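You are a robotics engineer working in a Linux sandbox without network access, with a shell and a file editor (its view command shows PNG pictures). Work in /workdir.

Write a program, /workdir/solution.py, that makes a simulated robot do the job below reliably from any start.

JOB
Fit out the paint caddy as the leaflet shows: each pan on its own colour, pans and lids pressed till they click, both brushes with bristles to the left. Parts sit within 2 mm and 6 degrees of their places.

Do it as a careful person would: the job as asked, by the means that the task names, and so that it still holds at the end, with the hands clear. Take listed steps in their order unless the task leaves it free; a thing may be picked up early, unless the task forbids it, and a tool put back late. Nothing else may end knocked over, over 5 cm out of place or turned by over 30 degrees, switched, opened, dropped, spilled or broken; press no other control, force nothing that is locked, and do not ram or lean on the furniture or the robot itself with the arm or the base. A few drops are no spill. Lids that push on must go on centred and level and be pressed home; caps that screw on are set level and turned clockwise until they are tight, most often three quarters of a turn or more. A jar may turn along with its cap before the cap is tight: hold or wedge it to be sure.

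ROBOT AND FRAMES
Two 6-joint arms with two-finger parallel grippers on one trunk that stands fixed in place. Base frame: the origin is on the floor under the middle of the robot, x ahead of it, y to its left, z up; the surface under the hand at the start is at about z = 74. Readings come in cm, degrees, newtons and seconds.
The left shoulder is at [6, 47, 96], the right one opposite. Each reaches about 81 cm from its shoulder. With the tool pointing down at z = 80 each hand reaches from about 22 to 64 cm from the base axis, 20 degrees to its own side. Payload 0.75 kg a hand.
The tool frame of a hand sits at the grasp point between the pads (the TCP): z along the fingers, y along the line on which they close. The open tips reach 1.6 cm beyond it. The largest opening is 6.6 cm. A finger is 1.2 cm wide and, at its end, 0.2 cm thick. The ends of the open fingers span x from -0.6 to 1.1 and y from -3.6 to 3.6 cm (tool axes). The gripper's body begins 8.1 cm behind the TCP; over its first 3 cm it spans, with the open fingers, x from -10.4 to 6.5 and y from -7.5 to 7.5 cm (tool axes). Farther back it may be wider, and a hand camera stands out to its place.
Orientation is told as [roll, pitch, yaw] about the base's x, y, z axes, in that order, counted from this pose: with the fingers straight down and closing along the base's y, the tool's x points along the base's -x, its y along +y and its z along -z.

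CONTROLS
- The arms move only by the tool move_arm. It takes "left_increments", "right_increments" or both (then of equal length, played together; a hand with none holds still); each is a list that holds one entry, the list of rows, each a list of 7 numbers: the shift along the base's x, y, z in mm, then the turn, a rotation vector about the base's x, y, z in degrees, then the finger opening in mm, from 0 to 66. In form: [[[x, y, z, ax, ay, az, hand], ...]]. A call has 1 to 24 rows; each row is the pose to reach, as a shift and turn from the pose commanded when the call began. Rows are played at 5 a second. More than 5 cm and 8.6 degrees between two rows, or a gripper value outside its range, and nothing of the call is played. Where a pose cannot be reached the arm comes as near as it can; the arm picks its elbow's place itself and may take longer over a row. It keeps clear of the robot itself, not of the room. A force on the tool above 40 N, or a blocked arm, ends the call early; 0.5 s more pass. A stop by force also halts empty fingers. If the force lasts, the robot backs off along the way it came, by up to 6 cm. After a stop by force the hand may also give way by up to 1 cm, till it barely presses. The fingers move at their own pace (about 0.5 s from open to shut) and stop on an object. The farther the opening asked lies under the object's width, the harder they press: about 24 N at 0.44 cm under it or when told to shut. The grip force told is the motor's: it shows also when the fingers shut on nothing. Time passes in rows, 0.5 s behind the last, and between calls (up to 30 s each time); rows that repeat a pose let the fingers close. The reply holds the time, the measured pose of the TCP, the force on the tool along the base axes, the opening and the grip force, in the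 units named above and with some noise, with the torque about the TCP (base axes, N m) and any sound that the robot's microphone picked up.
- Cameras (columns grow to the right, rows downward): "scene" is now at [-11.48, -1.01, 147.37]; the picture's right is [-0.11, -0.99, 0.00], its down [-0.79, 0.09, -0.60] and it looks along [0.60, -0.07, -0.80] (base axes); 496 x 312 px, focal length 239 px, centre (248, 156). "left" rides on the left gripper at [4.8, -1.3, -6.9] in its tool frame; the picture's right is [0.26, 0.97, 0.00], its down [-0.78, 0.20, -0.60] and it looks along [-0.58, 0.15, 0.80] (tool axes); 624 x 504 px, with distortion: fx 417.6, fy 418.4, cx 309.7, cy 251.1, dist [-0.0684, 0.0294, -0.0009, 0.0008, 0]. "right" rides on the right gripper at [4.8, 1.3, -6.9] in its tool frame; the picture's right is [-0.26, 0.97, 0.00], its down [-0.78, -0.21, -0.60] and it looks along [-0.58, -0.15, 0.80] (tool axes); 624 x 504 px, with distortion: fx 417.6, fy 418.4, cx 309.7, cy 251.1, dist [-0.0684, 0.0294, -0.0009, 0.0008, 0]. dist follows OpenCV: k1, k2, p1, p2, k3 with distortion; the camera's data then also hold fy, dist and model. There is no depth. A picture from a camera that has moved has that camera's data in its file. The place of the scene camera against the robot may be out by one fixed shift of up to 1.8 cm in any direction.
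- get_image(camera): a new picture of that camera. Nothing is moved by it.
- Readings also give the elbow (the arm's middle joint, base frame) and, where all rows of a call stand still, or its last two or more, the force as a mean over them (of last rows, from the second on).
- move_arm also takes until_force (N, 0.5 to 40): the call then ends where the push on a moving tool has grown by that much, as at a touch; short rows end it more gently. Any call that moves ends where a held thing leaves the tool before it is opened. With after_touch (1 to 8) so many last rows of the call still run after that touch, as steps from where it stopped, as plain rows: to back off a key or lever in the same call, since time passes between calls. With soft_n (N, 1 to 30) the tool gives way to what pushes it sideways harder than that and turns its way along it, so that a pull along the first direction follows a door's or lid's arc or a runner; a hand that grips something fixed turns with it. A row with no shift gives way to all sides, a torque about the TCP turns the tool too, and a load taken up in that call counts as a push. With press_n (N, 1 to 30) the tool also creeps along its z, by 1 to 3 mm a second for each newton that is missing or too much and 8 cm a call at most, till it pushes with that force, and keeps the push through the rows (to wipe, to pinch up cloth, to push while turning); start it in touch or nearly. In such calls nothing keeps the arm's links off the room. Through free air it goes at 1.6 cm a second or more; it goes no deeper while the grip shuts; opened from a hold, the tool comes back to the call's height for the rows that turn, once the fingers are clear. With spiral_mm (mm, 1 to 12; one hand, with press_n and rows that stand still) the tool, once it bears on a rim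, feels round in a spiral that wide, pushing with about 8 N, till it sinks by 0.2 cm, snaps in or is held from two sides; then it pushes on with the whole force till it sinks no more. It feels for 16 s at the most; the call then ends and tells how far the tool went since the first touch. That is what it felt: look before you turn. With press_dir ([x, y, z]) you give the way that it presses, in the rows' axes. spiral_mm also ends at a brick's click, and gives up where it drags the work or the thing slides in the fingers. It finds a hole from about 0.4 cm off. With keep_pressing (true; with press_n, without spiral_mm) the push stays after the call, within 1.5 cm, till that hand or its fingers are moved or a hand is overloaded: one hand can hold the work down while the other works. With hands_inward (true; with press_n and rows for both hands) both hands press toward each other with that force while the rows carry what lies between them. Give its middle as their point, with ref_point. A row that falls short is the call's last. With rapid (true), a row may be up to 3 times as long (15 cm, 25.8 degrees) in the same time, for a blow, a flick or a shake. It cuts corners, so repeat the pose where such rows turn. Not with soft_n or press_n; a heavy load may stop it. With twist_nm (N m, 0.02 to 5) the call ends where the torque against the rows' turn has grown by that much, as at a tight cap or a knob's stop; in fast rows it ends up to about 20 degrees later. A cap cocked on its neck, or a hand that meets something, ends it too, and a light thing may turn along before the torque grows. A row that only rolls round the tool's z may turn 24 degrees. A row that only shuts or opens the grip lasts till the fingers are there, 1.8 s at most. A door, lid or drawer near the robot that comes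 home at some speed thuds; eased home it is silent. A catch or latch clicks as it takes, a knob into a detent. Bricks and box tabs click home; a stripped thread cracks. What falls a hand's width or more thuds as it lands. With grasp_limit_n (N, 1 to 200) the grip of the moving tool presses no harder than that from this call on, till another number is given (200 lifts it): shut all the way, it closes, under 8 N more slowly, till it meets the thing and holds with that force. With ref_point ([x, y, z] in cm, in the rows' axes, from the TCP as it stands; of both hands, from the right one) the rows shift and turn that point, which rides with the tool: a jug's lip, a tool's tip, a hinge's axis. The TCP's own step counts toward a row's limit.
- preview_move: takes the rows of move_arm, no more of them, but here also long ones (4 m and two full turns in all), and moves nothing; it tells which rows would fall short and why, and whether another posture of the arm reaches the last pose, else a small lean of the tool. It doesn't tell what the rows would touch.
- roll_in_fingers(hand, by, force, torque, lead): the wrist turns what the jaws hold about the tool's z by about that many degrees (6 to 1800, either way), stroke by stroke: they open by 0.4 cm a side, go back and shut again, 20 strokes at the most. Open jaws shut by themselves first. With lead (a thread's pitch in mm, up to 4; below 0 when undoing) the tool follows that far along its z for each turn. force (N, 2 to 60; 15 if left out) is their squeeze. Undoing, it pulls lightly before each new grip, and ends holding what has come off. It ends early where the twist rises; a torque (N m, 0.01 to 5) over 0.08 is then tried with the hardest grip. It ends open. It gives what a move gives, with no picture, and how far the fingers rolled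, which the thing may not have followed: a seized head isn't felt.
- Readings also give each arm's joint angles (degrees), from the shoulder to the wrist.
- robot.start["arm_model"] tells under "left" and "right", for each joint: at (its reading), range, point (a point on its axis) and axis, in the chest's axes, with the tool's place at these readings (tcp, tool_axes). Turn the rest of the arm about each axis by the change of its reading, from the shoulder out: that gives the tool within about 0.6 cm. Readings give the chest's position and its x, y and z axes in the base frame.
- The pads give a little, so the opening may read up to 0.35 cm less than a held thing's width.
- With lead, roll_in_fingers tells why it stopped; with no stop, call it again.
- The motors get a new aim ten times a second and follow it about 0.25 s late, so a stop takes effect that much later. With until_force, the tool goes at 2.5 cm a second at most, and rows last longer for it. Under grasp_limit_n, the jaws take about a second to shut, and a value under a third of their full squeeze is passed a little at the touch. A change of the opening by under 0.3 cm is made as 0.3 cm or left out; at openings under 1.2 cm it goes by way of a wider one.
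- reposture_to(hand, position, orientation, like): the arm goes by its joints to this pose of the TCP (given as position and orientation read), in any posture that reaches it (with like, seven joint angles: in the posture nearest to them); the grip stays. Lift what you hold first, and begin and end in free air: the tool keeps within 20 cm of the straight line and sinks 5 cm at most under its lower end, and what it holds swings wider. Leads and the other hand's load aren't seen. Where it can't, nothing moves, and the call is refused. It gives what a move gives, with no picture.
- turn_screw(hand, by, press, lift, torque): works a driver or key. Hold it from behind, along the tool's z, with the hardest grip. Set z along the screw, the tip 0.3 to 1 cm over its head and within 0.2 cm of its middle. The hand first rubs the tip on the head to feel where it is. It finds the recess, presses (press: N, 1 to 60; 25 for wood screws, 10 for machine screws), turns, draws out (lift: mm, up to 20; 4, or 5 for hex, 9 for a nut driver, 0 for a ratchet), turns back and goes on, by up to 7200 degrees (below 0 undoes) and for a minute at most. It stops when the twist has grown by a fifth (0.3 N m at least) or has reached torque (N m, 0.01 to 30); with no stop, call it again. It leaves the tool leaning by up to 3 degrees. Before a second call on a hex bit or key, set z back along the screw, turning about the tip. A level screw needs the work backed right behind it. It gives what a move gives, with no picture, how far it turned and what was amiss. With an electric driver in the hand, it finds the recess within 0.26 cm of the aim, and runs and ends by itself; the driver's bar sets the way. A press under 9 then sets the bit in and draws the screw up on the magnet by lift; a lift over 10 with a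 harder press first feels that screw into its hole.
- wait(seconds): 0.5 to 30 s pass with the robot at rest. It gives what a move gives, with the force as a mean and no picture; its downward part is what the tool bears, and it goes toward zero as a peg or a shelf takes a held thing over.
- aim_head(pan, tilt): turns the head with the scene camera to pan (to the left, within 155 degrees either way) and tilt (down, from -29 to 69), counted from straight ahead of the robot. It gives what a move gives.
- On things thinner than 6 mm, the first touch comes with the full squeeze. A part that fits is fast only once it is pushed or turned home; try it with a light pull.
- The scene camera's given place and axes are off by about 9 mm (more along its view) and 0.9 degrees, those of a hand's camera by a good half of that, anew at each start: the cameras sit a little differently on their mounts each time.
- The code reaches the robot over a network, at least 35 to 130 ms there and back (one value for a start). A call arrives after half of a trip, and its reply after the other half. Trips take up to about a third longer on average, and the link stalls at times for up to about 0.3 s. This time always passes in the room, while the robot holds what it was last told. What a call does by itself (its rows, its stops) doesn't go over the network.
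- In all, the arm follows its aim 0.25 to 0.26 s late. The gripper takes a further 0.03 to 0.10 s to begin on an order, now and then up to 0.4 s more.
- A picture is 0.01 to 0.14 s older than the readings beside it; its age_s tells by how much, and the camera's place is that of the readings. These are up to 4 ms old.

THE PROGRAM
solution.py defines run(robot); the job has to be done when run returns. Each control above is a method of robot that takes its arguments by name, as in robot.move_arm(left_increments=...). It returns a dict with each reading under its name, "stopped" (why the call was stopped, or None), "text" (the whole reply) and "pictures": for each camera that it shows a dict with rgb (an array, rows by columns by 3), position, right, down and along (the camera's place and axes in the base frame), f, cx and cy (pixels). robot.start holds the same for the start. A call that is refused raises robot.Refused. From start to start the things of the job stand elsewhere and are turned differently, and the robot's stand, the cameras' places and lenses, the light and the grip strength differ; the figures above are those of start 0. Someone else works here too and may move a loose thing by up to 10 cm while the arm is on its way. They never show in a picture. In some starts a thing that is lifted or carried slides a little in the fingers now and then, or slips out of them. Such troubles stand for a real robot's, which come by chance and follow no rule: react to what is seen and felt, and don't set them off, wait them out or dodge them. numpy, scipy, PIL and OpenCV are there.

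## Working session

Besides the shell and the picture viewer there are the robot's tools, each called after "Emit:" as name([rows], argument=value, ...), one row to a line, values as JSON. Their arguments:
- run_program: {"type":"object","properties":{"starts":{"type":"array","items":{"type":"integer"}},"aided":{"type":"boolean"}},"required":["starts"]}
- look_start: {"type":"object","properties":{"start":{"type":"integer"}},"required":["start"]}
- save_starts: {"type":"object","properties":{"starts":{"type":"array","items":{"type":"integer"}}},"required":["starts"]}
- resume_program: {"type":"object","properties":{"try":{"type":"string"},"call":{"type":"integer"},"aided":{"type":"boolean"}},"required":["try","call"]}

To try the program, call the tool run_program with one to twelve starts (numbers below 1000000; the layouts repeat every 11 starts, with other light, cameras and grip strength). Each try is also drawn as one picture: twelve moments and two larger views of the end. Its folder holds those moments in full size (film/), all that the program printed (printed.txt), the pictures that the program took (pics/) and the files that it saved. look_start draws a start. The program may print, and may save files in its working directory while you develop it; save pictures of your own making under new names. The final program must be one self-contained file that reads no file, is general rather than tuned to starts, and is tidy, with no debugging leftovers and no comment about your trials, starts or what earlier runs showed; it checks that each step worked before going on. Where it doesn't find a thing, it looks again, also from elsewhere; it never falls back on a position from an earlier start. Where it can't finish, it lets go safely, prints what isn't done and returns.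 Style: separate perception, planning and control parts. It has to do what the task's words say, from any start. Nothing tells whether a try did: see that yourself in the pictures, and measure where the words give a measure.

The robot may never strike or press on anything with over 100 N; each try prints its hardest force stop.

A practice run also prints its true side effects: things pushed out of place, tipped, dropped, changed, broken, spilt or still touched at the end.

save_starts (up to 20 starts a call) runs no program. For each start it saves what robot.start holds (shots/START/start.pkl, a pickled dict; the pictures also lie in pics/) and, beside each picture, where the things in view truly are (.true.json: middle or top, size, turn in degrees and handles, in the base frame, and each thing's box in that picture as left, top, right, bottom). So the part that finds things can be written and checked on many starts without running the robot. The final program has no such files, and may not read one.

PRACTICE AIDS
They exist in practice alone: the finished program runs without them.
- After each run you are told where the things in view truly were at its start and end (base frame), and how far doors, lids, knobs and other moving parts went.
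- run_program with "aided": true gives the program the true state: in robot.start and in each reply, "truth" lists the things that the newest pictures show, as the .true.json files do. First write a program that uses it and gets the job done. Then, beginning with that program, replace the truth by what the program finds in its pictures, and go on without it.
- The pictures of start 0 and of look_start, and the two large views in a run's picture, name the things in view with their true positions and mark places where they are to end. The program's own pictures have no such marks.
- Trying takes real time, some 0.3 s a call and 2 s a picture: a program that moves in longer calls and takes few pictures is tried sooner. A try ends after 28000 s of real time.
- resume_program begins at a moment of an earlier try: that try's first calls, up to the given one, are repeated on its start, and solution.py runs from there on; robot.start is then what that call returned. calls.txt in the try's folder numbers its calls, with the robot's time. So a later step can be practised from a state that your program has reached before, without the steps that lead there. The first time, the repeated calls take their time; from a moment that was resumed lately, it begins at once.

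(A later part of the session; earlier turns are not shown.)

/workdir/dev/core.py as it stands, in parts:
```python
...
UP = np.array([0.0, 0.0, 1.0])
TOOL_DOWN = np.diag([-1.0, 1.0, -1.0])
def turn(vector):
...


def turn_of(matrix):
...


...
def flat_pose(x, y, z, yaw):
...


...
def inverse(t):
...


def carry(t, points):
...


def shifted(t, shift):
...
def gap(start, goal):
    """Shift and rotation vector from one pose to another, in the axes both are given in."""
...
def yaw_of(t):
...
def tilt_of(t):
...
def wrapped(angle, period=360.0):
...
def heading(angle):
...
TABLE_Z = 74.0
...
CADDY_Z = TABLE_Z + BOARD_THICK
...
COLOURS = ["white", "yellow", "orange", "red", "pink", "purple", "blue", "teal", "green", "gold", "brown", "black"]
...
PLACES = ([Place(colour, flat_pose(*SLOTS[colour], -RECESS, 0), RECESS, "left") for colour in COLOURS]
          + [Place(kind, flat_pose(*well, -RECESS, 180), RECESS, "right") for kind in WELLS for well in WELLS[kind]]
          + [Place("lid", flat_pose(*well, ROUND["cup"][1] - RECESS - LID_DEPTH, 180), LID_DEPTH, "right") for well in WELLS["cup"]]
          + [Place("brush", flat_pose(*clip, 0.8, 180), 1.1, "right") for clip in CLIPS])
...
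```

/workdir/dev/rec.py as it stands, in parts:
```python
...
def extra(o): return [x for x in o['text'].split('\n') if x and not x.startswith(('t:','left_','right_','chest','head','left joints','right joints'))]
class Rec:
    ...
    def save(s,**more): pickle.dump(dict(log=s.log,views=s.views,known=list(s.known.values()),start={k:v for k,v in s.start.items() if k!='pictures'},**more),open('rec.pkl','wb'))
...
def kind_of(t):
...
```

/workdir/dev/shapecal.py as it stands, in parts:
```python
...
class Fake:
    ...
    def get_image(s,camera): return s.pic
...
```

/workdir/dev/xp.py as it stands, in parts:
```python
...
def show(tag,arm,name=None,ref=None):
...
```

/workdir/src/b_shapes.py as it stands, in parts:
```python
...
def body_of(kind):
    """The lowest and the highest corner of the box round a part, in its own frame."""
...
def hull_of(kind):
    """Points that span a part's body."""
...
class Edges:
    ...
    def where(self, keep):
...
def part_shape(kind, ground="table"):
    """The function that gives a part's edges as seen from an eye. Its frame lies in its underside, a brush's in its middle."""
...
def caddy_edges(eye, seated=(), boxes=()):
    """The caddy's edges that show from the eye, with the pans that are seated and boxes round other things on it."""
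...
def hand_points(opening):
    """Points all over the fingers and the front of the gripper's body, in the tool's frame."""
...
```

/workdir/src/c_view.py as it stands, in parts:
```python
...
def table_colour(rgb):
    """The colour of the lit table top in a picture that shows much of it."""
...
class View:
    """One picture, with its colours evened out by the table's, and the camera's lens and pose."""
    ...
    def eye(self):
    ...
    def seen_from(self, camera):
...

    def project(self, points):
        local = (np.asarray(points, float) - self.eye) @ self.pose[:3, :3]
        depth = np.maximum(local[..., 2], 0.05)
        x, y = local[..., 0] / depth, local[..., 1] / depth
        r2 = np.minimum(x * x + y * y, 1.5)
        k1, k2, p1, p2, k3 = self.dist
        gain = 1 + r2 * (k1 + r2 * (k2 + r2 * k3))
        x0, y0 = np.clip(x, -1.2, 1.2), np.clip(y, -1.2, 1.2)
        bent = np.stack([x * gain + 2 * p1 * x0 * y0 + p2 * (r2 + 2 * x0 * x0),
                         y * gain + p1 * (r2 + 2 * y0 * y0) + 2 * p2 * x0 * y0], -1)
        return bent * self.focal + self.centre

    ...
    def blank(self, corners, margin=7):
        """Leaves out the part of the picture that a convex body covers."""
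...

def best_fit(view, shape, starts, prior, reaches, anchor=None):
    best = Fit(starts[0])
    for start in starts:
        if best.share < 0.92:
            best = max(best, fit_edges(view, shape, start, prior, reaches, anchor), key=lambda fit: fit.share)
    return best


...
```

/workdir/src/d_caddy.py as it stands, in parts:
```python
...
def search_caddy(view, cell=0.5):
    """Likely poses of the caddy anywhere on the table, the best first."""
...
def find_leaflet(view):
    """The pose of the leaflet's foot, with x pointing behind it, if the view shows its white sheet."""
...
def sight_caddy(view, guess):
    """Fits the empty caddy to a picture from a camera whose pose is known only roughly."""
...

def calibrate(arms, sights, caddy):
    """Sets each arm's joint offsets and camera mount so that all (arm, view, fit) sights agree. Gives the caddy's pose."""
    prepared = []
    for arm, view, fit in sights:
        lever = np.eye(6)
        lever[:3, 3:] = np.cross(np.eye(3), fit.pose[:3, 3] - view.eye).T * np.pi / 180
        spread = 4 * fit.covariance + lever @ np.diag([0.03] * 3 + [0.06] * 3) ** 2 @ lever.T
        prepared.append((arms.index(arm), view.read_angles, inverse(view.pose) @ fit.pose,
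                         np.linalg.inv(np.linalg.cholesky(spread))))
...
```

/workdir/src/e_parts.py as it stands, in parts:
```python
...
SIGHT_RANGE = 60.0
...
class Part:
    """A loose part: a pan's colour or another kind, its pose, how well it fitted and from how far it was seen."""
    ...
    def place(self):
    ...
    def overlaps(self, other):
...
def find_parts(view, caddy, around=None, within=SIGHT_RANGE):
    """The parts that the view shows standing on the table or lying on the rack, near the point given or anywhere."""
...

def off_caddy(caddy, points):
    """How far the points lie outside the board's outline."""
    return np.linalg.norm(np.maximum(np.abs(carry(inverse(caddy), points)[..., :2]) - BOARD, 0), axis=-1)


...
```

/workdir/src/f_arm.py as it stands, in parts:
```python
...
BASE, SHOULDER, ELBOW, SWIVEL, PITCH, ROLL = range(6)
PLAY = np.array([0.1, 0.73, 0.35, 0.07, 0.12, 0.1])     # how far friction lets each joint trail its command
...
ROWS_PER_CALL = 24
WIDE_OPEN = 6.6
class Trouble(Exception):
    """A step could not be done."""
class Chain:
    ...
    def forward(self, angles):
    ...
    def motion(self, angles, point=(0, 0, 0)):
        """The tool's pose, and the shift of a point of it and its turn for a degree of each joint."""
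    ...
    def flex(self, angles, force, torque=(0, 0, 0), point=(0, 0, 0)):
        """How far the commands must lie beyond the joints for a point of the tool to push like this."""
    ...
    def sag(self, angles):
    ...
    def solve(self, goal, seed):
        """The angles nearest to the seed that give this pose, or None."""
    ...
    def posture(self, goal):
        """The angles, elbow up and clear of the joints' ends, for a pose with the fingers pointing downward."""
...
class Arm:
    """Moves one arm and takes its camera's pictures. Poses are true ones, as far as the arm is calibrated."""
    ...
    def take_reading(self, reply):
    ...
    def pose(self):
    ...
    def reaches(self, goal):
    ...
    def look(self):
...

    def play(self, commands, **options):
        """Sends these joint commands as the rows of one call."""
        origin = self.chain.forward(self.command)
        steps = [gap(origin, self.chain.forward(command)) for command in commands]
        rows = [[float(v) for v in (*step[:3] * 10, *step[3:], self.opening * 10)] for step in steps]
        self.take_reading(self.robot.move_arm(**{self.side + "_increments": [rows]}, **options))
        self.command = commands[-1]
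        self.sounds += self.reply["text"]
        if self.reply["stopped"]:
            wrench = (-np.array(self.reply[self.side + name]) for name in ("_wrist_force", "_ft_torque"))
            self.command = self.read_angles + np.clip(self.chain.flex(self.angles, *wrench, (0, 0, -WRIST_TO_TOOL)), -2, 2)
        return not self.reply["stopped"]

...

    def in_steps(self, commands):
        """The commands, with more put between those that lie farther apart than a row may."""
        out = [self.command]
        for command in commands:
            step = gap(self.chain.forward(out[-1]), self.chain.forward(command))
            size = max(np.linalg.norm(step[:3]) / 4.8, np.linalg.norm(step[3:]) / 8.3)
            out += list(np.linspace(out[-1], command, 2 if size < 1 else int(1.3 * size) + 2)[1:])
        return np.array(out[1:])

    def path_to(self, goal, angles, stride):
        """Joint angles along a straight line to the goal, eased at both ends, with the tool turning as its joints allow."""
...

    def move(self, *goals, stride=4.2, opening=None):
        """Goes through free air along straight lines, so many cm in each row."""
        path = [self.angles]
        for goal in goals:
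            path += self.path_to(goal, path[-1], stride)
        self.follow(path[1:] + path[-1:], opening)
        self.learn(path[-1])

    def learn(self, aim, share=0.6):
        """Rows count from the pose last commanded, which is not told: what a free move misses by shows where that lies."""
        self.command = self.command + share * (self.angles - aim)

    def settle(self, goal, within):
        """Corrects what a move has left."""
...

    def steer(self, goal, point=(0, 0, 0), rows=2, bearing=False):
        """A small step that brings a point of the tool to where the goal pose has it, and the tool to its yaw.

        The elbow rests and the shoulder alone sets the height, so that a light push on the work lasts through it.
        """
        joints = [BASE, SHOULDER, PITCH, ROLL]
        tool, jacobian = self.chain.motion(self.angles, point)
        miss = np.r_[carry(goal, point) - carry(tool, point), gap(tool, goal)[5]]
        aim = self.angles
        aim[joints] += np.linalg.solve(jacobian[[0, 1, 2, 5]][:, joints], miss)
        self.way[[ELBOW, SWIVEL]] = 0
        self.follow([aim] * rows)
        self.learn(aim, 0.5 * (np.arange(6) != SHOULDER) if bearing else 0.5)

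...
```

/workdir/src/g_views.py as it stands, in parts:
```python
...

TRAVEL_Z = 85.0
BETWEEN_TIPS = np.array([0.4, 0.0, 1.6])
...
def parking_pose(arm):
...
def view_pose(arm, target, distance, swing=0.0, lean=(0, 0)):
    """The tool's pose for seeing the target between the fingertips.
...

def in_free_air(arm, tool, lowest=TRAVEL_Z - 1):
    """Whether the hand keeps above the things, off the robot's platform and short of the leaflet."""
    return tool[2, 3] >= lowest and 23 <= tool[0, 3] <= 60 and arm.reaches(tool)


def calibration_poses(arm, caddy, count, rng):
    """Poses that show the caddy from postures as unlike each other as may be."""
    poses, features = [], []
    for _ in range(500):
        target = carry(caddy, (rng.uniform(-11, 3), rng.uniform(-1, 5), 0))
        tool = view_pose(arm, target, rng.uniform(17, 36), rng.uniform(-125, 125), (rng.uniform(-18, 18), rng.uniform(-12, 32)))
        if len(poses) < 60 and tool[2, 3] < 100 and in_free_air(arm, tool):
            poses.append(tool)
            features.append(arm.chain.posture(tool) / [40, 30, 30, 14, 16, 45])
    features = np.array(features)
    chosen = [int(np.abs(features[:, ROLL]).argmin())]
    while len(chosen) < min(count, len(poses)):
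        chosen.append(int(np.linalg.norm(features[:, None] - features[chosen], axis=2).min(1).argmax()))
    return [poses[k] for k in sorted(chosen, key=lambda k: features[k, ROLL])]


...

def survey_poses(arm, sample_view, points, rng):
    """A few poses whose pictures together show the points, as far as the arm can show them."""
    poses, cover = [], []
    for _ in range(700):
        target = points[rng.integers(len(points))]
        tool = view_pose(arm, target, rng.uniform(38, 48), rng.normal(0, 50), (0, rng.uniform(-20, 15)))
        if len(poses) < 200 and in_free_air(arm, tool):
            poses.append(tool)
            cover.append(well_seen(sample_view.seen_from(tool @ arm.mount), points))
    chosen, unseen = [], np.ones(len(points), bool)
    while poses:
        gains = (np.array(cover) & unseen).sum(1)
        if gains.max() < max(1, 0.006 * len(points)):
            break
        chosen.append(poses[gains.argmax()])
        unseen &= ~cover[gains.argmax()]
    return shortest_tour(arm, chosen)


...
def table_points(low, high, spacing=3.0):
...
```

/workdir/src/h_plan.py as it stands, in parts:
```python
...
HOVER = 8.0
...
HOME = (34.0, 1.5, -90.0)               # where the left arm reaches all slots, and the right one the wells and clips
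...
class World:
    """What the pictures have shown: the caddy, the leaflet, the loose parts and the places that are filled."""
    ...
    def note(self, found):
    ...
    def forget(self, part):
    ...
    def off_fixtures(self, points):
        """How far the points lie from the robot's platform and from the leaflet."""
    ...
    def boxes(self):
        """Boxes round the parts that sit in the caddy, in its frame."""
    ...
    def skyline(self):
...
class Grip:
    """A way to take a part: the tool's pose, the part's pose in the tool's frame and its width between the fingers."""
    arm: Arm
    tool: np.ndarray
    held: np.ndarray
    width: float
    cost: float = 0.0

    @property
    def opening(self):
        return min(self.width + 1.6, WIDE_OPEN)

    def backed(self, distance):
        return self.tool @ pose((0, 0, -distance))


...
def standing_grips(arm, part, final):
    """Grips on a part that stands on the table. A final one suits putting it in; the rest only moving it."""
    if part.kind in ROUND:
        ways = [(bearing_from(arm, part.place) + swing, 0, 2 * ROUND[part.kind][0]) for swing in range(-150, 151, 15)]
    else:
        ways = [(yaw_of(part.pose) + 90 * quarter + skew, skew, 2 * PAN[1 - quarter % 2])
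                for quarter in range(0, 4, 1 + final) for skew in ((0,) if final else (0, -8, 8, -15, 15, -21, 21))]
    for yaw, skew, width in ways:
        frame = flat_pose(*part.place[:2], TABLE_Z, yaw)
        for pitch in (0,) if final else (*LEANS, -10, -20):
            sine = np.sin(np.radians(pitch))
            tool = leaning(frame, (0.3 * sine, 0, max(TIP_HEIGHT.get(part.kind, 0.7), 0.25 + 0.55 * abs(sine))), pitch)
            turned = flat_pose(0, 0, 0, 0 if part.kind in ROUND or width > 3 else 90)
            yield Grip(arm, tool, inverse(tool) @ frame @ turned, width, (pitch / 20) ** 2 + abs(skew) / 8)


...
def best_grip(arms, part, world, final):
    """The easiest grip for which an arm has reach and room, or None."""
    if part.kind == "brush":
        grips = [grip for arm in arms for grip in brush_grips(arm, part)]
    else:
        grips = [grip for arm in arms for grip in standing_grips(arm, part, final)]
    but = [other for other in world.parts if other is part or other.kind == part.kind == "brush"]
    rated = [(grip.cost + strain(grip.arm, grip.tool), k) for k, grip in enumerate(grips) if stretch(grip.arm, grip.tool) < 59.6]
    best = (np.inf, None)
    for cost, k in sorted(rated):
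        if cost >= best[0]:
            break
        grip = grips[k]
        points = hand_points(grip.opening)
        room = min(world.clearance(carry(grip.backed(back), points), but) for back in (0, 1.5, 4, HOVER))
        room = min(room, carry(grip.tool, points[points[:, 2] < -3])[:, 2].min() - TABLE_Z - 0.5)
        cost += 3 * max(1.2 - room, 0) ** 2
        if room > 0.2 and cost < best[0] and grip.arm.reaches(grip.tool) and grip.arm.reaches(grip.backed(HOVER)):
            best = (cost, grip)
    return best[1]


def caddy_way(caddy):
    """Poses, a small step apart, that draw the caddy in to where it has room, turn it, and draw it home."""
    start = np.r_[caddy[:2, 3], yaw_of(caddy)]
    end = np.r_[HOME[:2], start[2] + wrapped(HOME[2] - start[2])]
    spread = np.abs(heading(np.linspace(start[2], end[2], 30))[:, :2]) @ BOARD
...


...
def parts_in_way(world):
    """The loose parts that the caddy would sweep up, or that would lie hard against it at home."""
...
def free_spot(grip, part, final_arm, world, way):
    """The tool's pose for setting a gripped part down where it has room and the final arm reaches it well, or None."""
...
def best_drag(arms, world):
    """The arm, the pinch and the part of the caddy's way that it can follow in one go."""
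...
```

```bash
cd /workdir && python3 - <<'E'
p='src/f_arm.py'; s=open(p).read()
a=s.index('    def play(self'); b=s.index('    def in_steps')
s=s[:a]+'''    def play(self, commands):
        """Sends these joint commands as the rows of one call."""
        origin = self.chain.forward(self.command)
        steps = [gap(origin, self.chain.forward(command)) for command in commands]
        rows = [[float(v) for v in (*step[:3] * 10, *step[3:], self.opening * 10)] for step in steps]
        self.take_reading(self.robot.move_arm(**{self.side + "_increments": [rows]}))
        self.command = commands[-1]
        self.sounds += self.reply["text"]
        if self.reply["stopped"] or "out of reach" in self.reply["text"]:
            self.command = self.read_angles - self.chain.sag(self.read_angles)
            raise Trouble(f"the {self.side} arm was stopped: {self.reply['stopped'] or 'out of reach'}")

    def follow(self, path, opening=None, pushes=None, point=(0, 0, 0)):
        """Goes through these joint angles, with a point of the tool pushing down by so many newtons at each.

        Each command leads its joint by the play that friction takes up, and by what the joint gives under its load.
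        """
        self.opening = self.opening if opening is None else opening
        commands, anchor = [], self.angles
        for angles, push in zip(path, np.zeros(len(path)) if pushes is None else pushes):
            turned = np.abs(angles - anchor) > 0.2 * PLAY
            self.way = np.where(turned, np.sign(angles - anchor), self.way)
            anchor = np.where(turned, angles, anchor)
            load = self.chain.flex(angles, -push * UP, point=point)
            self.way = np.where(np.abs(load) > 2 * PLAY, np.sign(load), self.way)
            self.way[SHOULDER] = 1 if push else self.way[SHOULDER]
            commands.append(angles - self.offsets - self.chain.sag(angles) + self.way * PLAY + load)
        commands = self.in_steps(commands)
        for part in np.array_split(commands, int(np.ceil(len(commands) / ROWS_PER_CALL))):
            self.play(part)

'''+s[b:]
a=s.index('    def move(self'); b=s.index('    def learn')
s=s[:a]+'''    def path_through(self, goals, stride=4.2):
        path = [self.angles]
        for goal in goals:
            path += self.path_to(goal, path[-1], stride)
        return path[1:]

    def move(self, *goals, stride=4.2, opening=None):
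        """Goes through free air along straight lines, so many cm in each row."""
        path = self.path_through(goals, stride)
        self.follow(path + path[-1:], opening)
        self.learn(path[-1])

'''+s[b:]
a=s.index('    def steer(self')
s=s[:a]+'''    def glide(self, goals, point, pushes=None):
        """Small steps that bring a point of the tool to where the goals have it, and the tool to their yaw.

        The elbow rests and the shoulder alone sets the height, so that a light push on the work lasts through them.
        """
        joints = [BASE, SHOULDER, PITCH, ROLL]
        tool, jacobian = self.chain.motion(self.angles, point)
        path = np.tile(self.angles, (len(goals), 1))
        for angles, goal in zip(path, goals):
            miss = np.r_[carry(goal, point) - carry(tool, point), gap(tool, goal)[5]]
            angles[joints] += np.linalg.solve(jacobian[[0, 1, 2, 5]][:, joints], miss)
        self.way[[ELBOW, SWIVEL]] = 0
        self.follow(path, None, pushes, point)
        if pushes is None:
            self.learn(path[-1], 0.5)

    def set_opening(self, opening):
        self.opening = opening
        self.play([self.command])


'''
open(p,'w').write(s)

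p='src/c_view.py'; s=open(p).read()
s=s.replace('''    def project(self, points):''','''    def unmasked(self):
        other = copy.copy(self)
        other.clear = np.pad(np.ones_like(self.clear[6:, 6:]), 3)
        return other

    def project(self, points):''',1)
open(p,'w').write(s)

p='src/e_parts.py'; s=open(p).read()
s=s.replace('''def off_caddy(caddy, points):''','''def fit_held(view, kind, held):
    """The pose, in the tool's frame, of the part that the fingers hold about there."""
    own = view.unmasked().seen_from(inverse(view.tool) @ view.pose)
    middle = body_of(kind).mean(0)
    starts = [held] + [shifted(held, (x, 0, z)) for x, z in ((0.2, 0), (-0.2, 0), (0, 0.25), (0, -0.25), (0.45, 0), (-0.45, 0))]
    starts += [held @ pose(middle, turn([0, angle, 0])) @ pose(-middle) for angle in (10, -10, 20, -20)]
    return best_fit(own, part_shape(kind, None), starts, [0.4, 0.3, 0.3, 1, 8, 1], (12, 8, 5, 3, 2), held)


def off_caddy(caddy, points):''')
open(p,'w').write(s)

p='src/d_caddy.py'; s=open(p).read()
s=s.replace('''def calibrate(arms, sights, caddy):''','''def track_caddy(view, caddy, filled, boxes):
    """Fits the caddy, with its filled places and the boxes round their parts, where it has moved but little."""
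    seated = [place.kind for place in filled if place.kind in COLOURS]
    others = [box for place, box in zip(filled, boxes) if place.kind not in COLOURS]
    starts = [caddy] + [shifted(caddy, step * way) for step in (0.3, 0.7) for way in heading(np.arange(6) * 60.0 + 100 * step)]
    return best_fit(view, lambda eye: caddy_edges(eye, seated, others), starts, [0.6, 0.6, 0.3, 0.7, 0.7, 2],
                    (12, 8, 5, 4, 3, 2), caddy, enough=0.75)


def calibrate(arms, sights, caddy):''')
open(p,'w').write(s)
p='src/c_view.py'; s=open(p).read()
s=s.replace("def best_fit(view, shape, starts, prior, reaches, anchor=None):","def best_fit(view, shape, starts, prior, reaches, anchor=None, enough=0.92):").replace("if best.share < 0.92:","if best.share < enough:")
open(p,'w').write(s)

p='src/g_views.py'; s=open(p).read()
s=s.replace('''def in_free_air(arm, tool, lowest=TRAVEL_Z - 1):
    """Whether the hand keeps above the things, off the robot's platform and short of the leaflet."""
    return tool[2, 3] >= lowest and 23 <= tool[0, 3] <= 60 and arm.reaches(tool)


def calibration_poses(arm, caddy, count, rng):''','''def in_free_air(arm, world, tool):
    """Whether the hand keeps above the things, off the robot's platform and short of the leaflet."""
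    return (tool[2, 3] >= VIEW_Z and 23 <= tool[0, 3] <= 62 and arm.reaches(tool)
            and world.off_fixtures(carry(tool, OPEN_HAND)).min() > 3)


def inspection_pose(arm, world, target, distance, rng):
    """A pose that shows the target from about this far, or from farther if it must; a new one each time."""
    for loosening in np.linspace(0, 1, 150):
        tool = view_pose(arm, target, distance + 25 * loosening ** 2, rng.uniform(-60, 60), (0, rng.uniform(-12, 8 + 25 * loosening)))
        if in_free_air(arm, world, tool):
            return tool
    return None


def calibration_poses(arm, world, count, rng):''')
s=s.replace("TRAVEL_Z = 85.0","VIEW_Z = 84.0\nOPEN_HAND = hand_points(WIDE_OPEN)").replace("carry(caddy, (rng","carry(world.caddy, (rng").replace("in_free_air(arm, tool)","in_free_air(arm, world, tool)")
s=s.replace("def survey_poses(arm, sample_view, points, rng):","def survey_poses(arm, world, sample_view, points, rng):")
open(p,'w').write(s)

p='src/h_plan.py'; s=open(p).read()
s=s.replace('''        if room > 0.2 and cost < best[0] and grip.arm.reaches(grip.tool) and grip.arm.reaches(grip.backed(HOVER)):
            best = (cost, grip)''','''        angles = grip.arm.chain.posture(grip.tool) if room > 0.2 else None
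        if angles is not None and grip.arm.reaches(grip.backed(HOVER)):
            best = min(best, (cost + max(angles[SHOULDER] - 66, 0) ** 2 / 4, grip), key=lambda item: item[0])''')
s=s.replace('''def caddy_way(caddy):''','''def route(arm, world, goal, points):
    """Stops on the way to a goal that keep these points of the hand and its load over the things and off the fixtures."""
    ends = [arm.pose, goal]
    rises = [max(world.skyline() + 1.0 - carry(end, points)[:, 2].min(), 0) for end in ends]
    first, last = (shifted(end, rise * UP) for end, rise in zip(ends, rises))
    before, after = [first] * int(rises[0] > 0.3), [last] * int(rises[1] > 0.3) + [goal]
    needed = min(2.0, *(world.off_fixtures(carry(end, points)).min() - 0.2 for end in ends))
    path = arm.path_through(before + after)
    middle = arm.chain.forward(path[len(path) // 2])
    detours = [shifted(middle, shift) for shift in ((-7, 0, 2), (7, 0, 5), (-14, 0, 5), (12, 0, 10))]
    options = []
    for stops in [before + after] + [before + [detour] + after for detour in detours if arm.reaches(detour)]:
        room = min(world.off_fixtures(carry(arm.chain.forward(angles), points)).min() for angles in arm.path_through(stops))
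        if room >= needed:
            return stops
        options.append((room, stops))
    return max(options, key=lambda option: option[0])[1]


def caddy_way(caddy):''')
open(p,'w').write(s)
E
cat > src/i_hand.py <<'E'
# ======================================================================================
# Control: what a hand does with the things
# ======================================================================================

PINCH_WIDTH = 3.72
PINCH_OPENING = 5.6
INSET = 0.25                            # how far inside its recess a part's low side comes down
TILT = np.array([5.0, 3.5])
LIGHT_PUSH = 2.0
CORNERS = [(1, 1), (-1, -1), (1, -1), (-1, 1)]


class Hand:
    """One arm at work. While it holds a part, kind tells which, and held is its pose in the tool's frame."""

    def __init__(self, arm, world):
        self.arm, self.world = arm, world
        self.kind = self.held = self.width = None

    def travel(self, goal, opening=None):
        points = hand_points(self.arm.opening if opening is None else opening)
        if self.kind:
            points = np.r_[points, carry(self.held, hull_of(self.kind))]
        self.arm.move(*route(self.arm, self.world, goal, points), opening=opening)

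    def take(self, grip, kind):
        """Goes down from the hover pose and grips the part."""
        arm = self.arm
        arm.move(grip.backed(4), grip.backed(body_of(kind)[1, 2] + 0.3), stride=2.5, opening=grip.opening)
        arm.move(grip.tool, stride=0.8)
        arm.settle(grip.tool, 0.15)
        offset = (inverse(arm.pose) @ grip.tool)[:3, 3] * (1, 0, 1)
        arm.set_opening(max(grip.width - 1.0, 0))
        if not -0.35 < arm.width - grip.width < 0.35 + grip.skew / 30:
            self.let_go(grip.opening)
            raise Trouble(f"the fingers did not close on the {kind}")
        self.kind, self.held, self.width = kind, shifted(grip.held, offset), arm.width

    def let_go(self, opening):
        """Opens the fingers and draws them straight back."""
        self.kind = None
        self.arm.set_opening(opening)
        tool = self.arm.pose
        self.arm.move(tool @ pose((0, 0, -2.5)), tool @ pose((0, 0, -HOVER)), stride=2.5)

    def set_down(self, tool, opening):
        """Sets the part on the table with the tool at about this pose. Gives the part."""
        sunk = shifted(tool, (TABLE_Z - 0.1 - (tool @ self.held)[2, 3]) * UP)
        self.travel(shifted(sunk, UP))
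        self.arm.move(sunk, stride=0.4)
        standing = self.arm.pose @ self.held
        part = Part(self.kind, flat_pose(*standing[:2, 3], TABLE_Z, yaw_of(standing)), distance=SIGHT_RANGE)
        self.let_go(opening)
        return part

    def sight(self):
        """Looks again for the caddy, which may have moved far."""
        view = self.arm.look()
        fit = sight_caddy(view, self.world.caddy) or sight_caddy(view, search_caddy(view)[0])
        if fit is None:
            raise Trouble("the caddy does not show")
        self.world.caddy = levelled(fit.pose)

    def drag(self, pinch, way):
        """Pinches the caddy between two slots and draws it along the way."""
        arm, grip = self.arm, self.world.caddy @ pinch
        arm.move(shifted(grip, 1.2 * UP), stride=2.5, opening=PINCH_OPENING)
        arm.settle(shifted(grip, 1.2 * UP), 0.25)
        arm.move(shifted(grip, -0.2 * UP), stride=0.5)
        arm.set_opening(PINCH_WIDTH - 1.0)
        try:
            if abs(arm.width - PINCH_WIDTH) > 0.4:
                raise Trouble("the fingers did not close on the caddy")
            pinch = inverse(self.world.caddy) @ arm.pose
            path = [arm.angles]
            for step in way[1:]:
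                angles = arm.chain.solve(step @ pinch, path[-1])
                path += [] if angles is None else [angles]
            arm.follow(path + path[-1:])
            self.world.caddy = levelled(arm.pose @ inverse(pinch))
        finally:
            self.let_go(PINCH_OPENING)

    def watch(self):
        """Takes a picture and brings the poses of the caddy and of the held part up to date."""
        view = self.arm.look()
        if self.kind and self.kind != "brush":
            self.part_fit = fit = fit_held(view, self.kind, self.held)
            if fit.share > 0.45:
                self.held = fit.pose
        if self.kind:
            view.blank(carry(view.tool @ self.held, hull_of(self.kind)))
        self.caddy_fit = fit = track_caddy(view, self.world.caddy, self.world.filled, self.world.boxes())
        if fit.share > 0.5 and fit.count > 40:
            self.world.caddy = fit.pose
        return view

    def mouth(self, place):
        """The held part's pose just as it enters its place."""
        return self.world.caddy @ place.pose @ pose(place.depth * UP)

    def tilted(self, place, corner, inset, height, share=1.0):
        """The tool's pose with the part tipped toward a corner, that corner lying inset and at a height over the mouth."""
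        low = np.r_[corner * body_of(self.kind)[1, :2], 0]
        tilt = turn(share * np.array([-TILT[1] * corner[1], TILT[0] * corner[0], 0]))
        return self.mouth(place) @ pose(low + np.r_[-inset * corner, height], tilt) @ pose(-low) @ inverse(self.held)

    def sunk(self, place):
        """How deep the highest point of the held part's underside lies in its place."""
        underside = hull_of(self.kind)
        underside = underside[underside[:, 2] == 0]
        return -carry(inverse(self.mouth(place)) @ self.arm.pose @ self.held, underside)[:, 2].max()

    def slide_in(self, place, corner):
        """Sets the tipped part's low corner into the recess and slides it against the wall, so that the rest drops in."""
        arm, point = self.arm, self.held[:3, 3]
        arm.move(self.tilted(place, corner, INSET, 0.5), stride=0.5)
        for _ in range(3):
            goal = self.tilted(place, corner, INSET, 0.35)
            if np.linalg.norm((carry(goal, point) - carry(arm.pose, point))[:2]) > 0.08:
                arm.glide([goal] * 2, point)
        steps = [(INSET, 0.1, 0), (INSET, -0.15, 0.5), (INSET, -0.15, 1)]
        steps += [(inset, -0.2, 1) for inset in np.linspace(INSET, -0.25, 7)[1:]]
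        steps += [(-0.25, -0.3, 1), (-0.1, -0.4, 1.5), (0, -0.4, 2), (0, -0.4, 1)]
        arm.glide([self.tilted(place, corner, inset, height) for inset, height, _ in steps], point,
                  [LIGHT_PUSH * share for _, _, share in steps])

    def press(self, place, pushes):
        """Sets the part level in its place and pushes it down, a row for each push."""
        arm = self.arm
        goal = arm.chain.solve(self.world.caddy @ place.pose @ inverse(self.held), arm.angles)
        path = [arm.angles + (goal - arm.angles) * min(1.0, (row + 1) / 3) for row in range(len(pushes))]
        arm.sounds = ""
        arm.follow(path, None, pushes, self.held[:3, 3])
        return "click" in arm.sounds

    def enter(self, place):
        """Brings the held part into its place, but not yet home."""
        corners = np.array(CORNERS if self.kind in COLOURS else [(1, 0), (-1, 0)] * 2, float)
        self.travel(self.tilted(place, corners[0], INSET, 1.3))
        for corner in [*corners, *corners]:
            self.watch()
            self.slide_in(place, corner)
            self.watch()
            if self.sunk(place) > 0.1:
                return
            self.arm.move(shifted(self.arm.pose, 1.3 * UP), stride=0.6)
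        raise Trouble(f"the {self.kind} does not go into its place")


def levelled(caddy):
    return flat_pose(*caddy[:2, 3], CADDY_Z, yaw_of(caddy))


E
cat > src/j_job.py <<'E'
# ======================================================================================
# The job
# ======================================================================================

SIDES = {"left": ((20, 0), (77, 63)), "right": ((20, -61), (77, 2))}


class Job:
    def __init__(self, robot):
        self.robot, self.world = robot, World()
        self.rng = np.random.default_rng(0)
        self.hands = {side: Hand(Arm(robot, side), self.world) for side in SIDES}
        self.sample_views = {}
        self.busy = None

    def use(self, side):
        """Gives one hand to work with, once the other is out of its way."""
        if self.busy not in (None, side):
            self.park(self.busy)
        self.busy = side
        return self.hands[side]

    def park(self, side):
        hand = self.hands[side]
        hand.travel(parking_pose(hand.arm), WIDE_OPEN)

    def overview(self):
        """Finds the caddy and the leaflet with the head's camera."""
        for hand in self.hands.values():
            hand.arm.move(parking_pose(hand.arm))
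        self.robot.aim_head(pan=0, tilt=55)
        picture = self.robot.get_image(camera="scene")["pictures"]["scene"]
        view = View(picture, table_colour(picture["rgb"]))
        self.world.caddy, self.world.leaflet = search_caddy(view)[0], find_leaflet(view)

    def calibrate_arms(self):
        """Shows the caddy to each hand's camera from several postures, and works out where the hands truly are."""
        world, sights = self.world, []
        rough = world.caddy
        for side in SIDES:
            hand, own, guess = self.use(side), [], None
            for tool in calibration_poses(hand.arm, world, 7, self.rng):
                hand.travel(tool)
                view = hand.arm.look()
                fit = sight_caddy(view, search_caddy(view)[0] if guess is None else guess)
                if fit:
                    own.append((hand.arm, view, fit))
                    guess, _ = calibrate([hand.arm], own, fit.pose if guess is None else guess)
            sights += own
            world.caddy, _ = calibrate([hand.arm for hand in self.hands.values()], sights, world.caddy)
            hand.arm.finger_margin = 6
            self.sample_views[side] = hand.arm.look()
        if world.leaflet is not None:
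            world.leaflet = shifted(world.leaflet, world.caddy[:3, 3] - rough[:3, 3])

    def survey(self, side, points):
        hand = self.use(side)
        for tool in survey_poses(hand.arm, self.world, self.sample_views[side], points, self.rng):
            hand.travel(tool, WIDE_OPEN)
            self.world.note(find_parts(hand.arm.look(), self.world.caddy))

    def inspect(self, point, distance=30.0):
        """Looks at a point of the table and round it. Gives the parts that show."""
        hand = self.use(self.busy if abs(point[1]) < 8 else "left" if point[1] > 0 else "right")
        tool = inspection_pose(hand.arm, self.world, point, distance, self.rng)
        if tool is None:
            return []
        hand.travel(tool, WIDE_OPEN)
        found = find_parts(hand.arm.look(), self.world.caddy, point, 20)
        self.world.note(found)
        return found

    def surplus(self, kind):
        """How many more loose parts of a kind are known than there are open places for."""
        return (sum(part.kind == kind for part in self.world.parts)
                - sum(place.kind == kind for place in PLACES if place not in self.world.filled))

    def recheck_surplus(self):
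        for part in sorted(self.world.parts, key=lambda part: part.share):
            if part in self.world.parts and self.surplus(part.kind) > 0:
                self.world.forget(part)
                self.inspect(part.place, 24)

    def take_stock(self, kinds):
        """Looks over the table till all parts of these kinds are known."""
        for attempt in range(4):
            self.recheck_surplus()
            lacking = {place.side for place in PLACES if place.kind in kinds and self.surplus(place.kind) < 0}
            for side in sorted(SIDES if lacking and attempt > 1 else lacking, key=lambda side: side != self.busy):
                self.survey(side, table_points(*SIDES[side]))

    def close_look(self, hand, part):
        """The part as the hovering hand sees it now, or None if it is not there."""
        world, view = self.world, hand.arm.look()
        found = find_parts(view, world.caddy, part.place, 12)
        world.forget(part)
        world.note(found)
        if not any(other.overlaps(part) for other in found):
            found = self.inspect(part.place, 22)
        return next((other for other in found if other.kind == part.kind and other in world.parts
                     and np.linalg.norm(other.place - part.place) < 1.5), None)

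    def pick(self, side, part, final):
        """Takes the part, unless a close look tells that it is elsewhere or cannot be taken so. Gives the grip and the part."""
        hand = self.use(side)
        hand.travel(best_grip([hand.arm], part, self.world, final).backed(HOVER), WIDE_OPEN)
        part = self.close_look(hand, part)
        grip = part and best_grip([hand.arm], part, self.world, final)
        if not grip:
            raise Trouble("a part is not where it was")
        if np.linalg.norm(gap(hand.arm.pose, grip.backed(HOVER)) / (1, 1, 1, 10, 10, 10)) > 2.5:
            self.use(side).travel(grip.backed(HOVER))
        hand.take(grip, part.kind)
        self.world.forget(part)
        return grip, part

    def move_aside(self, part, way):
        """Moves a part to where it is off the caddy's way and easy to take."""
        final = next(place.side for place in PLACES if place.kind == part.kind)
        for side in sorted(SIDES, key=lambda side: side != final):
            grip = best_grip([self.hands[side].arm], part, self.world, False)
            if grip and free_spot(grip, part, self.hands[final].arm, self.world, way) is not None:
                grip, part = self.pick(side, part, False)
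                spot = free_spot(grip, part, self.hands[final].arm, self.world, way)
                self.world.note([self.hands[side].set_down(grip.tool if spot is None else spot, grip.opening)])
                return
        raise Trouble(f"the {part.kind} is out of reach")

    def caddy_is_home(self):
        caddy = self.world.caddy
        return np.linalg.norm(caddy[:2, 3] - HOME[:2]) < 1.0 and abs(wrapped(yaw_of(caddy) - HOME[2])) < 4

    def step_caddy(self):
        """Clears a part off the caddy's way, or draws the caddy along it."""
        world = self.world
        blocking = parts_in_way(world)
        if blocking:
            part = min(blocking, key=lambda part: np.linalg.norm(part.place - self.hands[self.busy].arm.chain.shoulder))
            return self.move_aside(part, caddy_way(world.caddy))
        drag = best_drag([hand.arm for hand in self.hands.values()], world)
        if drag is None:
            raise Trouble("the caddy is out of reach")
        arm, pinch, way = drag
        hand = self.use(arm.side)
        hand.travel(world.caddy @ pinch @ pose((0, 0, -HOVER)), WIDE_OPEN)
        hand.sight()
        hand.drag(pinch, way)
        hand.sight()

    def bring_caddy_home(self):
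        for _ in range(30):
            if self.caddy_is_home():
                return
            try:
                self.step_caddy()
            except Trouble as trouble:
                print("Trying again:", trouble)

    def fetch(self, place):
        """Takes a part for this place with the grip that puts it in."""
        arm = self.hands[place.side].arm
        for _ in range(8):
            if not any(part.kind == place.kind for part in self.world.parts):
                self.take_stock([place.kind])
            parts = [part for part in self.world.parts if part.kind == place.kind]
            if not parts:
                break
            part = min(parts, key=lambda part: np.linalg.norm(part.place - arm.chain.shoulder))
            try:
                if best_grip([arm], part, self.world, True):
                    return self.pick(place.side, part, True)[0]
                self.move_aside(part, [self.world.caddy])
            except Trouble as trouble:
                print("Trying again:", trouble)
        raise Trouble(f"no {place.kind} could be taken")

    def prepare(self):
        self.overview()
        self.calibrate_arms()
        self.take_stock([place.kind for place in PLACES])
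        self.bring_caddy_home()
E
python3 - <<'E'
p='/workdir/src/h_plan.py'; s=open(p).read()
s=s.replace('''    cost: float = 0.0

    @property''','''    cost: float = 0.0
    skew: float = 0.0

    @property''').replace("(pitch / 20) ** 2 + abs(skew) / 8)","(pitch / 20) ** 2 + abs(skew) / 8, abs(skew))")
open(p,'w').write(s)
E
./build.sh; python3 dev/plantest.py | cut -c1-150 | head -3
cat > dev/harness.py <<'E'
"""dev only: run a Job with tracing and checkpoints"""
from rec import *
import traceback
def truths(kind):
    return [t for t in (Rec.now.last.get('truth') or []) if kind_of(t)==kind]
def log(*a): 
    with open('trace.txt','a') as f: print(f'[{Rec.now.n} t{Rec.now.last["t"]:.0f}]',*a,file=f)
def checkpoint(job,name):
    r=job.robot; job.robot=None
    for h in job.hands.values(): h.arm.robot=None; h.arm._reply=h.arm.reply; h.arm.reply={k:v for k,v in h.arm.reply.items() if k!='pictures'}
    try: pickle.dump((r.n,job),open(f'ck_{name}.pkl','wb'))
    finally:
        job.robot=r
        for h in job.hands.values(): h.arm.robot=r; h.arm.reply=h.arm.__dict__.pop('_reply')
    log('CHECKPOINT',name,r.n)
def restore(robot,run,name):
    n,job=pickle.load(open(f'/workdir/runs/{run}/ck_{name}.pkl','rb')); r=Rec(robot,n); job.robot=r
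    for h in job.hands.values(): h.arm.robot=r; h.arm.__dict__.pop('_reply',None)
    return r,job
def trace(cls,name,show=lambda s,a,r:''):
    f=getattr(cls,name)
    def g(s,*a,**k):
        old=Rec.now.tag; Rec.now.tag=name if name not in('watch',) else old
        try: r=f(s,*a,**k)
        except Trouble as e: log(name,'TROUBLE',e); raise
        finally: Rec.now.tag=old
        log(name,show(s,a,r)); return r
    setattr(cls,name,g)
P=lambda p: p and f'{p.kind}({p.place[0]:.1f},{p.place[1]:.1f}) s{p.share:.2f} d{p.distance:.0f}'
CD=lambda c: f'({c[0,3]:.2f},{c[1,3]:.2f},{c[2,3]:.2f},{yaw_of(c):.1f})'
def tc(): return [(t['centre'][:2],t['yaw']) for t in truths('caddy')]
trace(Job,'survey',lambda s,a,r:f'{a[0]} {len(s.world.parts)} parts; off {[(k,s.surplus(k)) for k in {p.kind for p in PLACES} if s.surplus(k)]}')
trace(Job,'inspect',lambda s,a,r:f'{np.round(a[0][:2])} -> {[P(p) for p in r if np.linalg.norm(p.place-a[0])<4]}')
trace(Job,'close_look',lambda s,a,r:f'{P(a[1])} -> {P(r)}')
trace(Hand,'take',lambda s,a,r:f'{a[1]} w{s.width} lean {tilt_of(a[0].tool@np.diag([1,-1,-1,1])):.0f} skew {a[0].skew} off {s.held[:3,3]-a[0].held[:3,3]}')
trace(Hand,'set_down',lambda s,a,r:P(r))
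trace(Hand,'sight',lambda s,a,r:f'{CD(s.world.caddy)} truth {tc()}')
trace(Hand,'drag',lambda s,a,r:f'{s.arm.side} aim {CD(a[1][-1])} got {CD(s.world.caddy)}')
def _watch(s,a,r):
    o=f'caddy {CD(s.world.caddy)} s{s.caddy_fit.share:.2f} n{s.caddy_fit.count}'
    if s.kind and s.kind!='brush': o+=f' held {s.held[:3,3]} {turn_of(s.held[:3,:3]@TOOL_DOWN).round(1)} s{s.part_fit.share:.2f}'
    if s.kind and getattr(s,'place',None): o+=f' rel {gap(np.eye(4),inverse(s.mouth(s.place))@s.arm.pose@s.held)}'
    if s.kind: o+=f' T{[(t["foot_top_z"][0],t["tilt"]) for t in truths(s.kind) if np.linalg.norm(t["centre"]-s.arm.pose[:3,3])<4]}'
    return o
trace(Hand,'watch',_watch)
_play=Arm.play
def play(s,c):
    try: _play(s,c)
    finally:
        e=[x for x in extra(s.reply) if 'picture' not in x]
        if e or s.reply['stopped']: log('   TEXT',s.reply['stopped'],e)
Arm.play=play
E
cat > solution.py <<'E'
import sys; sys.path.insert(0,'/workdir/dev')
from harness import *
def run(robot):
    robot=Rec(robot); job=Job(robot)
    try:
        job.prepare(); checkpoint(job,'home')
        pl=PLACES[0]; job.fetch(pl); h=job.hands['left']; h.place=pl; checkpoint(job,'white'); h.enter(pl); checkpoint(job,'in')
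        for F in (6,10,14,18,22,26,30):
            c=h.press(pl,[2,F/2,F,F,F]); log('press',F,c,h.arm.reply['left_wrist_force']); h.watch()
            if c: break
        h.press(pl,[F/2,2,0,0]); h.watch(); h.let_go(4.2); h.watch()
    except Exception: log(traceback.format_exc())
    finally: robot.save()
E
```

```text
0: 20 parts leaf [71.87  6.16] clr:green/l0 clr:red/l0 [drag r [-2. -0.] l20 -> [34.  2.] -90] far:blue/l21 far:gold/l30 brush [-0.  8. -0.] 31 brush 
1: 20 parts leaf [72.27 -0.93] clr:black/l0 clr:purple/l0 [drag r [-2. -0.] l10 -> [34.  2.] -90] far:teal/l30 far:gold/l34 !!no dish brush [-0. -0. -
2: 20 parts leaf [74.82 10.38] clr:purple/l0 clr:cup/r21 clr:dish/r0 [drag l [-2. -0.] l20 -> [34.  2.] -90] far:orange/l15 far:teal/l21 far:gold/l30 
```

Emit:
run_program(starts=[0,7], aided=true)

```text
start 0: the program crashed; ended at 92 s after 52 calls; force stops 0; side effects: none; picture: runs/019_start0/film.png
truly, at the start (base frame, cm): paint caddy middle [47.9, -3.4, 75.6], turned -95.0 degrees; steel water cup middle [47.0, -39.5, 75.8], turned -2.0 degrees; china mixing dish middle [48.0, -33.5, 74.9], turned 165.0 degrees; pocket brush middle [70.2, -23.7, 76.0], turned -178.0 degrees; steel water cup middle [48.1, -24.9, 75.8], turned 90.0 degrees; china mixing dish middle [53.0, -48.3, 74.9], turned 135.0 degrees; pocket brush middle [74.5, -23.5, 76.0], turned -178.0 degrees; white paint pan middle [46.8, 34.5, 74.8], turned -165.0 degrees; yellow paint pan middle [34.7, 33.8, 74.8], turned 124.0 degrees; orange paint pan middle [55.4, 21.3, 74.8], turned -80.0 degrees; red paint pan middle [47.8, 18.9, 74.8], turned 125.0 degrees; pink paint pan middle [48.4, 43.7, 74.8], turned -109.0 degrees; purple paint pan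 middle [37.7, 25.8, 74.8], turned 96.0 degrees; blue paint pan middle [63.0, 24.0, 74.8], turned -102.0 degrees; teal paint pan middle [54.1, 37.1, 74.8], turned 131.0 degrees; green paint pan middle [40.9, 20.0, 74.8], turned -86.0 degrees
truly, at the end (base frame, cm): paint caddy middle [47.9, -3.4, 75.6], turned -95.0 degrees; steel water cup middle [47.0, -39.5, 75.8], turned -2.0 degrees; china mixing dish middle [48.0, -33.5, 74.9], turned 165.0 degrees; pocket brush middle [70.2, -23.7, 76.0], turned -178.0 degrees; steel water cup middle [48.1, -24.9, 75.8], turned 90.0 degrees; china mixing dish middle [53.0, -48.3, 74.9], turned 135.0 degrees; pocket brush middle [74.5, -23.5, 76.0], turned -178.0 degrees; white paint pan middle [46.8, 34.5, 74.8], turned -165.0 degrees; yellow paint pan middle [34.7, 33.8, 74.8], turned 124.0 degrees; orange paint pan middle [55.4, 21.3, 74.8], turned -80.0 degrees; red paint pan middle [47.8, 18.9, 74.8], turned 125.0 degrees; pink paint pan middle [48.4, 43.7, 74.8], turned -109.0 degrees; purple paint pan middle [37.7, 25.8, 74.8], turned 96.0 degrees; blue paint pan middle [63.0, 24.0, 74.8], turned -102.0 degrees; teal paint pan middle [54.1, 37.1, 74.8], turned 131.0 degrees; green paint pan middle [40.9, 20.0, 74.8], turned -86.0 degrees
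Traceback (most recent call last):
  File "solution.py", line 6, in run
    job.prepare(); checkpoint(job,'home')
    ~~~~~~~~~~~^^
  File "/workdir/dev/core.py", line 1797, in prepare
    self.take_stock([place.kind for place in PLACES])
    ~~~~~~~~~~~~~~~^^^^^^^^^^^^^^^^^^^^^^^^^^^^^^^^^^
  File "/workdir/dev/core.py", line 1707, in take_stock
    self.survey(side, table_points(*SIDES[side]))
    ~~~~~~~~~~~^^^^^^^^^^^^^^^^^^^^^^^^^^^^^^^^^^
  File "/workdir/dev/harness.py", line 27, in g
    log(name,show(s,a,r)); return r
    ~~~^^^^^^^^^^^^^^^^^^
  File "/workdir/dev/harness.py", line 7, in log
    with open('trace.txt','a') as f: print(f'[{Rec.now.n} t{Rec.now.last["t"]:.0f}]',*a,file=f)
                                                            ~~~~~~~~~~~~^^^^^
KeyError: 't'

During handling of the above exception, another exception occurred:

Traceback (most recent call last):
  File "solution.py", line 12, in run
    except Exception: log(traceback.format_exc())
                      ~~~^^^^^^^^^^^^^^^^^^^^^^^^
  File "/workdir/dev/harness.py", line 7, in log
    with open('trace.txt','a') as f: print(f'[{Rec.now.n} t{Rec.now.last["t"]:.0f}]',*a,file=f)
                                                            ~~~~~~~~~~~~^^^^^
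KeyError: 't'

start 7: the program crashed; ended at 88 s after 51 calls; force stops 0; side effects: none; picture: runs/019_start7/film.png
truly, at the start (base frame, cm): paint caddy middle [55.1, -8.7, 75.6], turned 91.0 degrees; steel water cup middle [70.2, -23.7, 75.8], turned 44.0 degrees; china mixing dish middle [34.1, -37.4, 74.9], turned 84.0 degrees; pocket brush middle [61.1, -37.0, 76.0], turned 176.0 degrees; steel water cup middle [32.9, -11.6, 75.8], turned -121.0 degrees; china mixing dish middle [72.2, -54.4, 74.9], turned -156.0 degrees; pocket brush middle [65.5, -37.2, 76.0], turned 176.0 degrees; white paint pan middle [53.3, 33.0, 74.8], turned -120.0 degrees; yellow paint pan middle [44.9, 28.5, 74.8], turned -60.0 degrees; orange paint pan middle [63.2, 25.2, 74.8], turned -9.0 degrees; red paint pan middle [51.7, 12.4, 74.8], turned -102.0 degrees; pink paint pan middle [61.4, 33.0, 74.8], turned -48.0 degrees; purple paint pan middle [41.6, 10.5, 74.8], turned 91.0 degrees; blue paint pan middle [57.7, 18.8, 74.8], turned -104.0 degrees; teal paint pan middle [72.5, 29.0, 74.8], turned 168.0 degrees; green paint pan middle [45.6, 16.4, 74.8], turned 173.0 degrees
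truly, at the end (base frame, cm): paint caddy middle [55.1, -8.7, 75.6], turned 91.0 degrees; steel water cup middle [70.2, -23.7, 75.8], turned 44.0 degrees; china mixing dish middle [34.1, -37.4, 74.9], turned 84.0 degrees; pocket brush middle [61.1, -37.0, 76.0], turned 176.0 degrees; steel water cup middle [32.9, -11.6, 75.8], turned -121.0 degrees; china mixing dish middle [72.2, -54.4, 74.9], turned -156.0 degrees; pocket brush middle [65.5, -37.2, 76.0], turned 176.0 degrees; white paint pan middle [53.3, 33.0, 74.8], turned -120.0 degrees; yellow paint pan middle [44.9, 28.5, 74.8], turned -60.0 degrees; orange paint pan middle [63.2, 25.2, 74.8], turned -9.0 degrees; red paint pan middle [51.7, 12.4, 74.8], turned -102.0 degrees; pink paint pan middle [61.4, 33.0, 74.8], turned -48.0 degrees; purple paint pan middle [41.6, 10.5, 74.8], turned 91.0 degrees; blue paint pan middle [57.7, 18.8, 74.8], turned -104.0 degrees; teal paint pan middle [72.5, 29.0, 74.8], turned 168.0 degrees; green paint pan middle [45.6, 16.4, 74.8], turned 173.0 degrees
Traceback (most recent call last):
  File "solution.py", line 6, in run
    job.prepare(); checkpoint(job,'home')
    ~~~~~~~~~~~^^
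  File "/workdir/dev/core.py", line 1797, in prepare
    self.take_stock([place.kind for place in PLACES])
    ~~~~~~~~~~~~~~~^^^^^^^^^^^^^^^^^^^^^^^^^^^^^^^^^^
  File "/workdir/dev/core.py", line 1707, in take_stock
    self.survey(side, table_points(*SIDES[side]))
    ~~~~~~~~~~~^^^^^^^^^^^^^^^^^^^^^^^^^^^^^^^^^^
  File "/workdir/dev/harness.py", line 27, in g
    log(name,show(s,a,r)); return r
    ~~~^^^^^^^^^^^^^^^^^^
  File "/workdir/dev/harness.py", line 7, in log
    with open('trace.txt','a') as f: print(f'[{Rec.now.n} t{Rec.now.last["t"]:.0f}]',*a,file=f)
                                                            ~~~~~~~~~~~~^^^^^
KeyError: 't'

During handling of the above exception, another exception occurred:

Traceback (most recent call last):
  File "solution.py", line 12, in run
    except Exception: log(traceback.format_exc())
                      ~~~^^^^^^^^^^^^^^^^^^^^^^^^
  File "/workdir/dev/harness.py", line 7, in log
    with open('trace.txt','a') as f: print(f'[{Rec.now.n} t{Rec.now.last["t"]:.0f}]',*a,file=f)
                                                            ~~~~~~~~~~~~^^^^^
KeyError: 't'
```

```bash
cd /workdir && python3 - <<'E'
p='dev/harness.py'; s=open(p).read()
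s=s.replace(''' t{Rec.now.last["t"]:.0f}]''',''']''')
open(p,'w').write(s)
E
python3 -c "import pyflakes" ; wc -l dev/core.py
```

```text
1798 dev/core.py
Traceback (most recent call last):
  File "<string>", line 1, in <module>
    import pyflakes
ModuleNotFoundError: No module named 'pyflakes'
```

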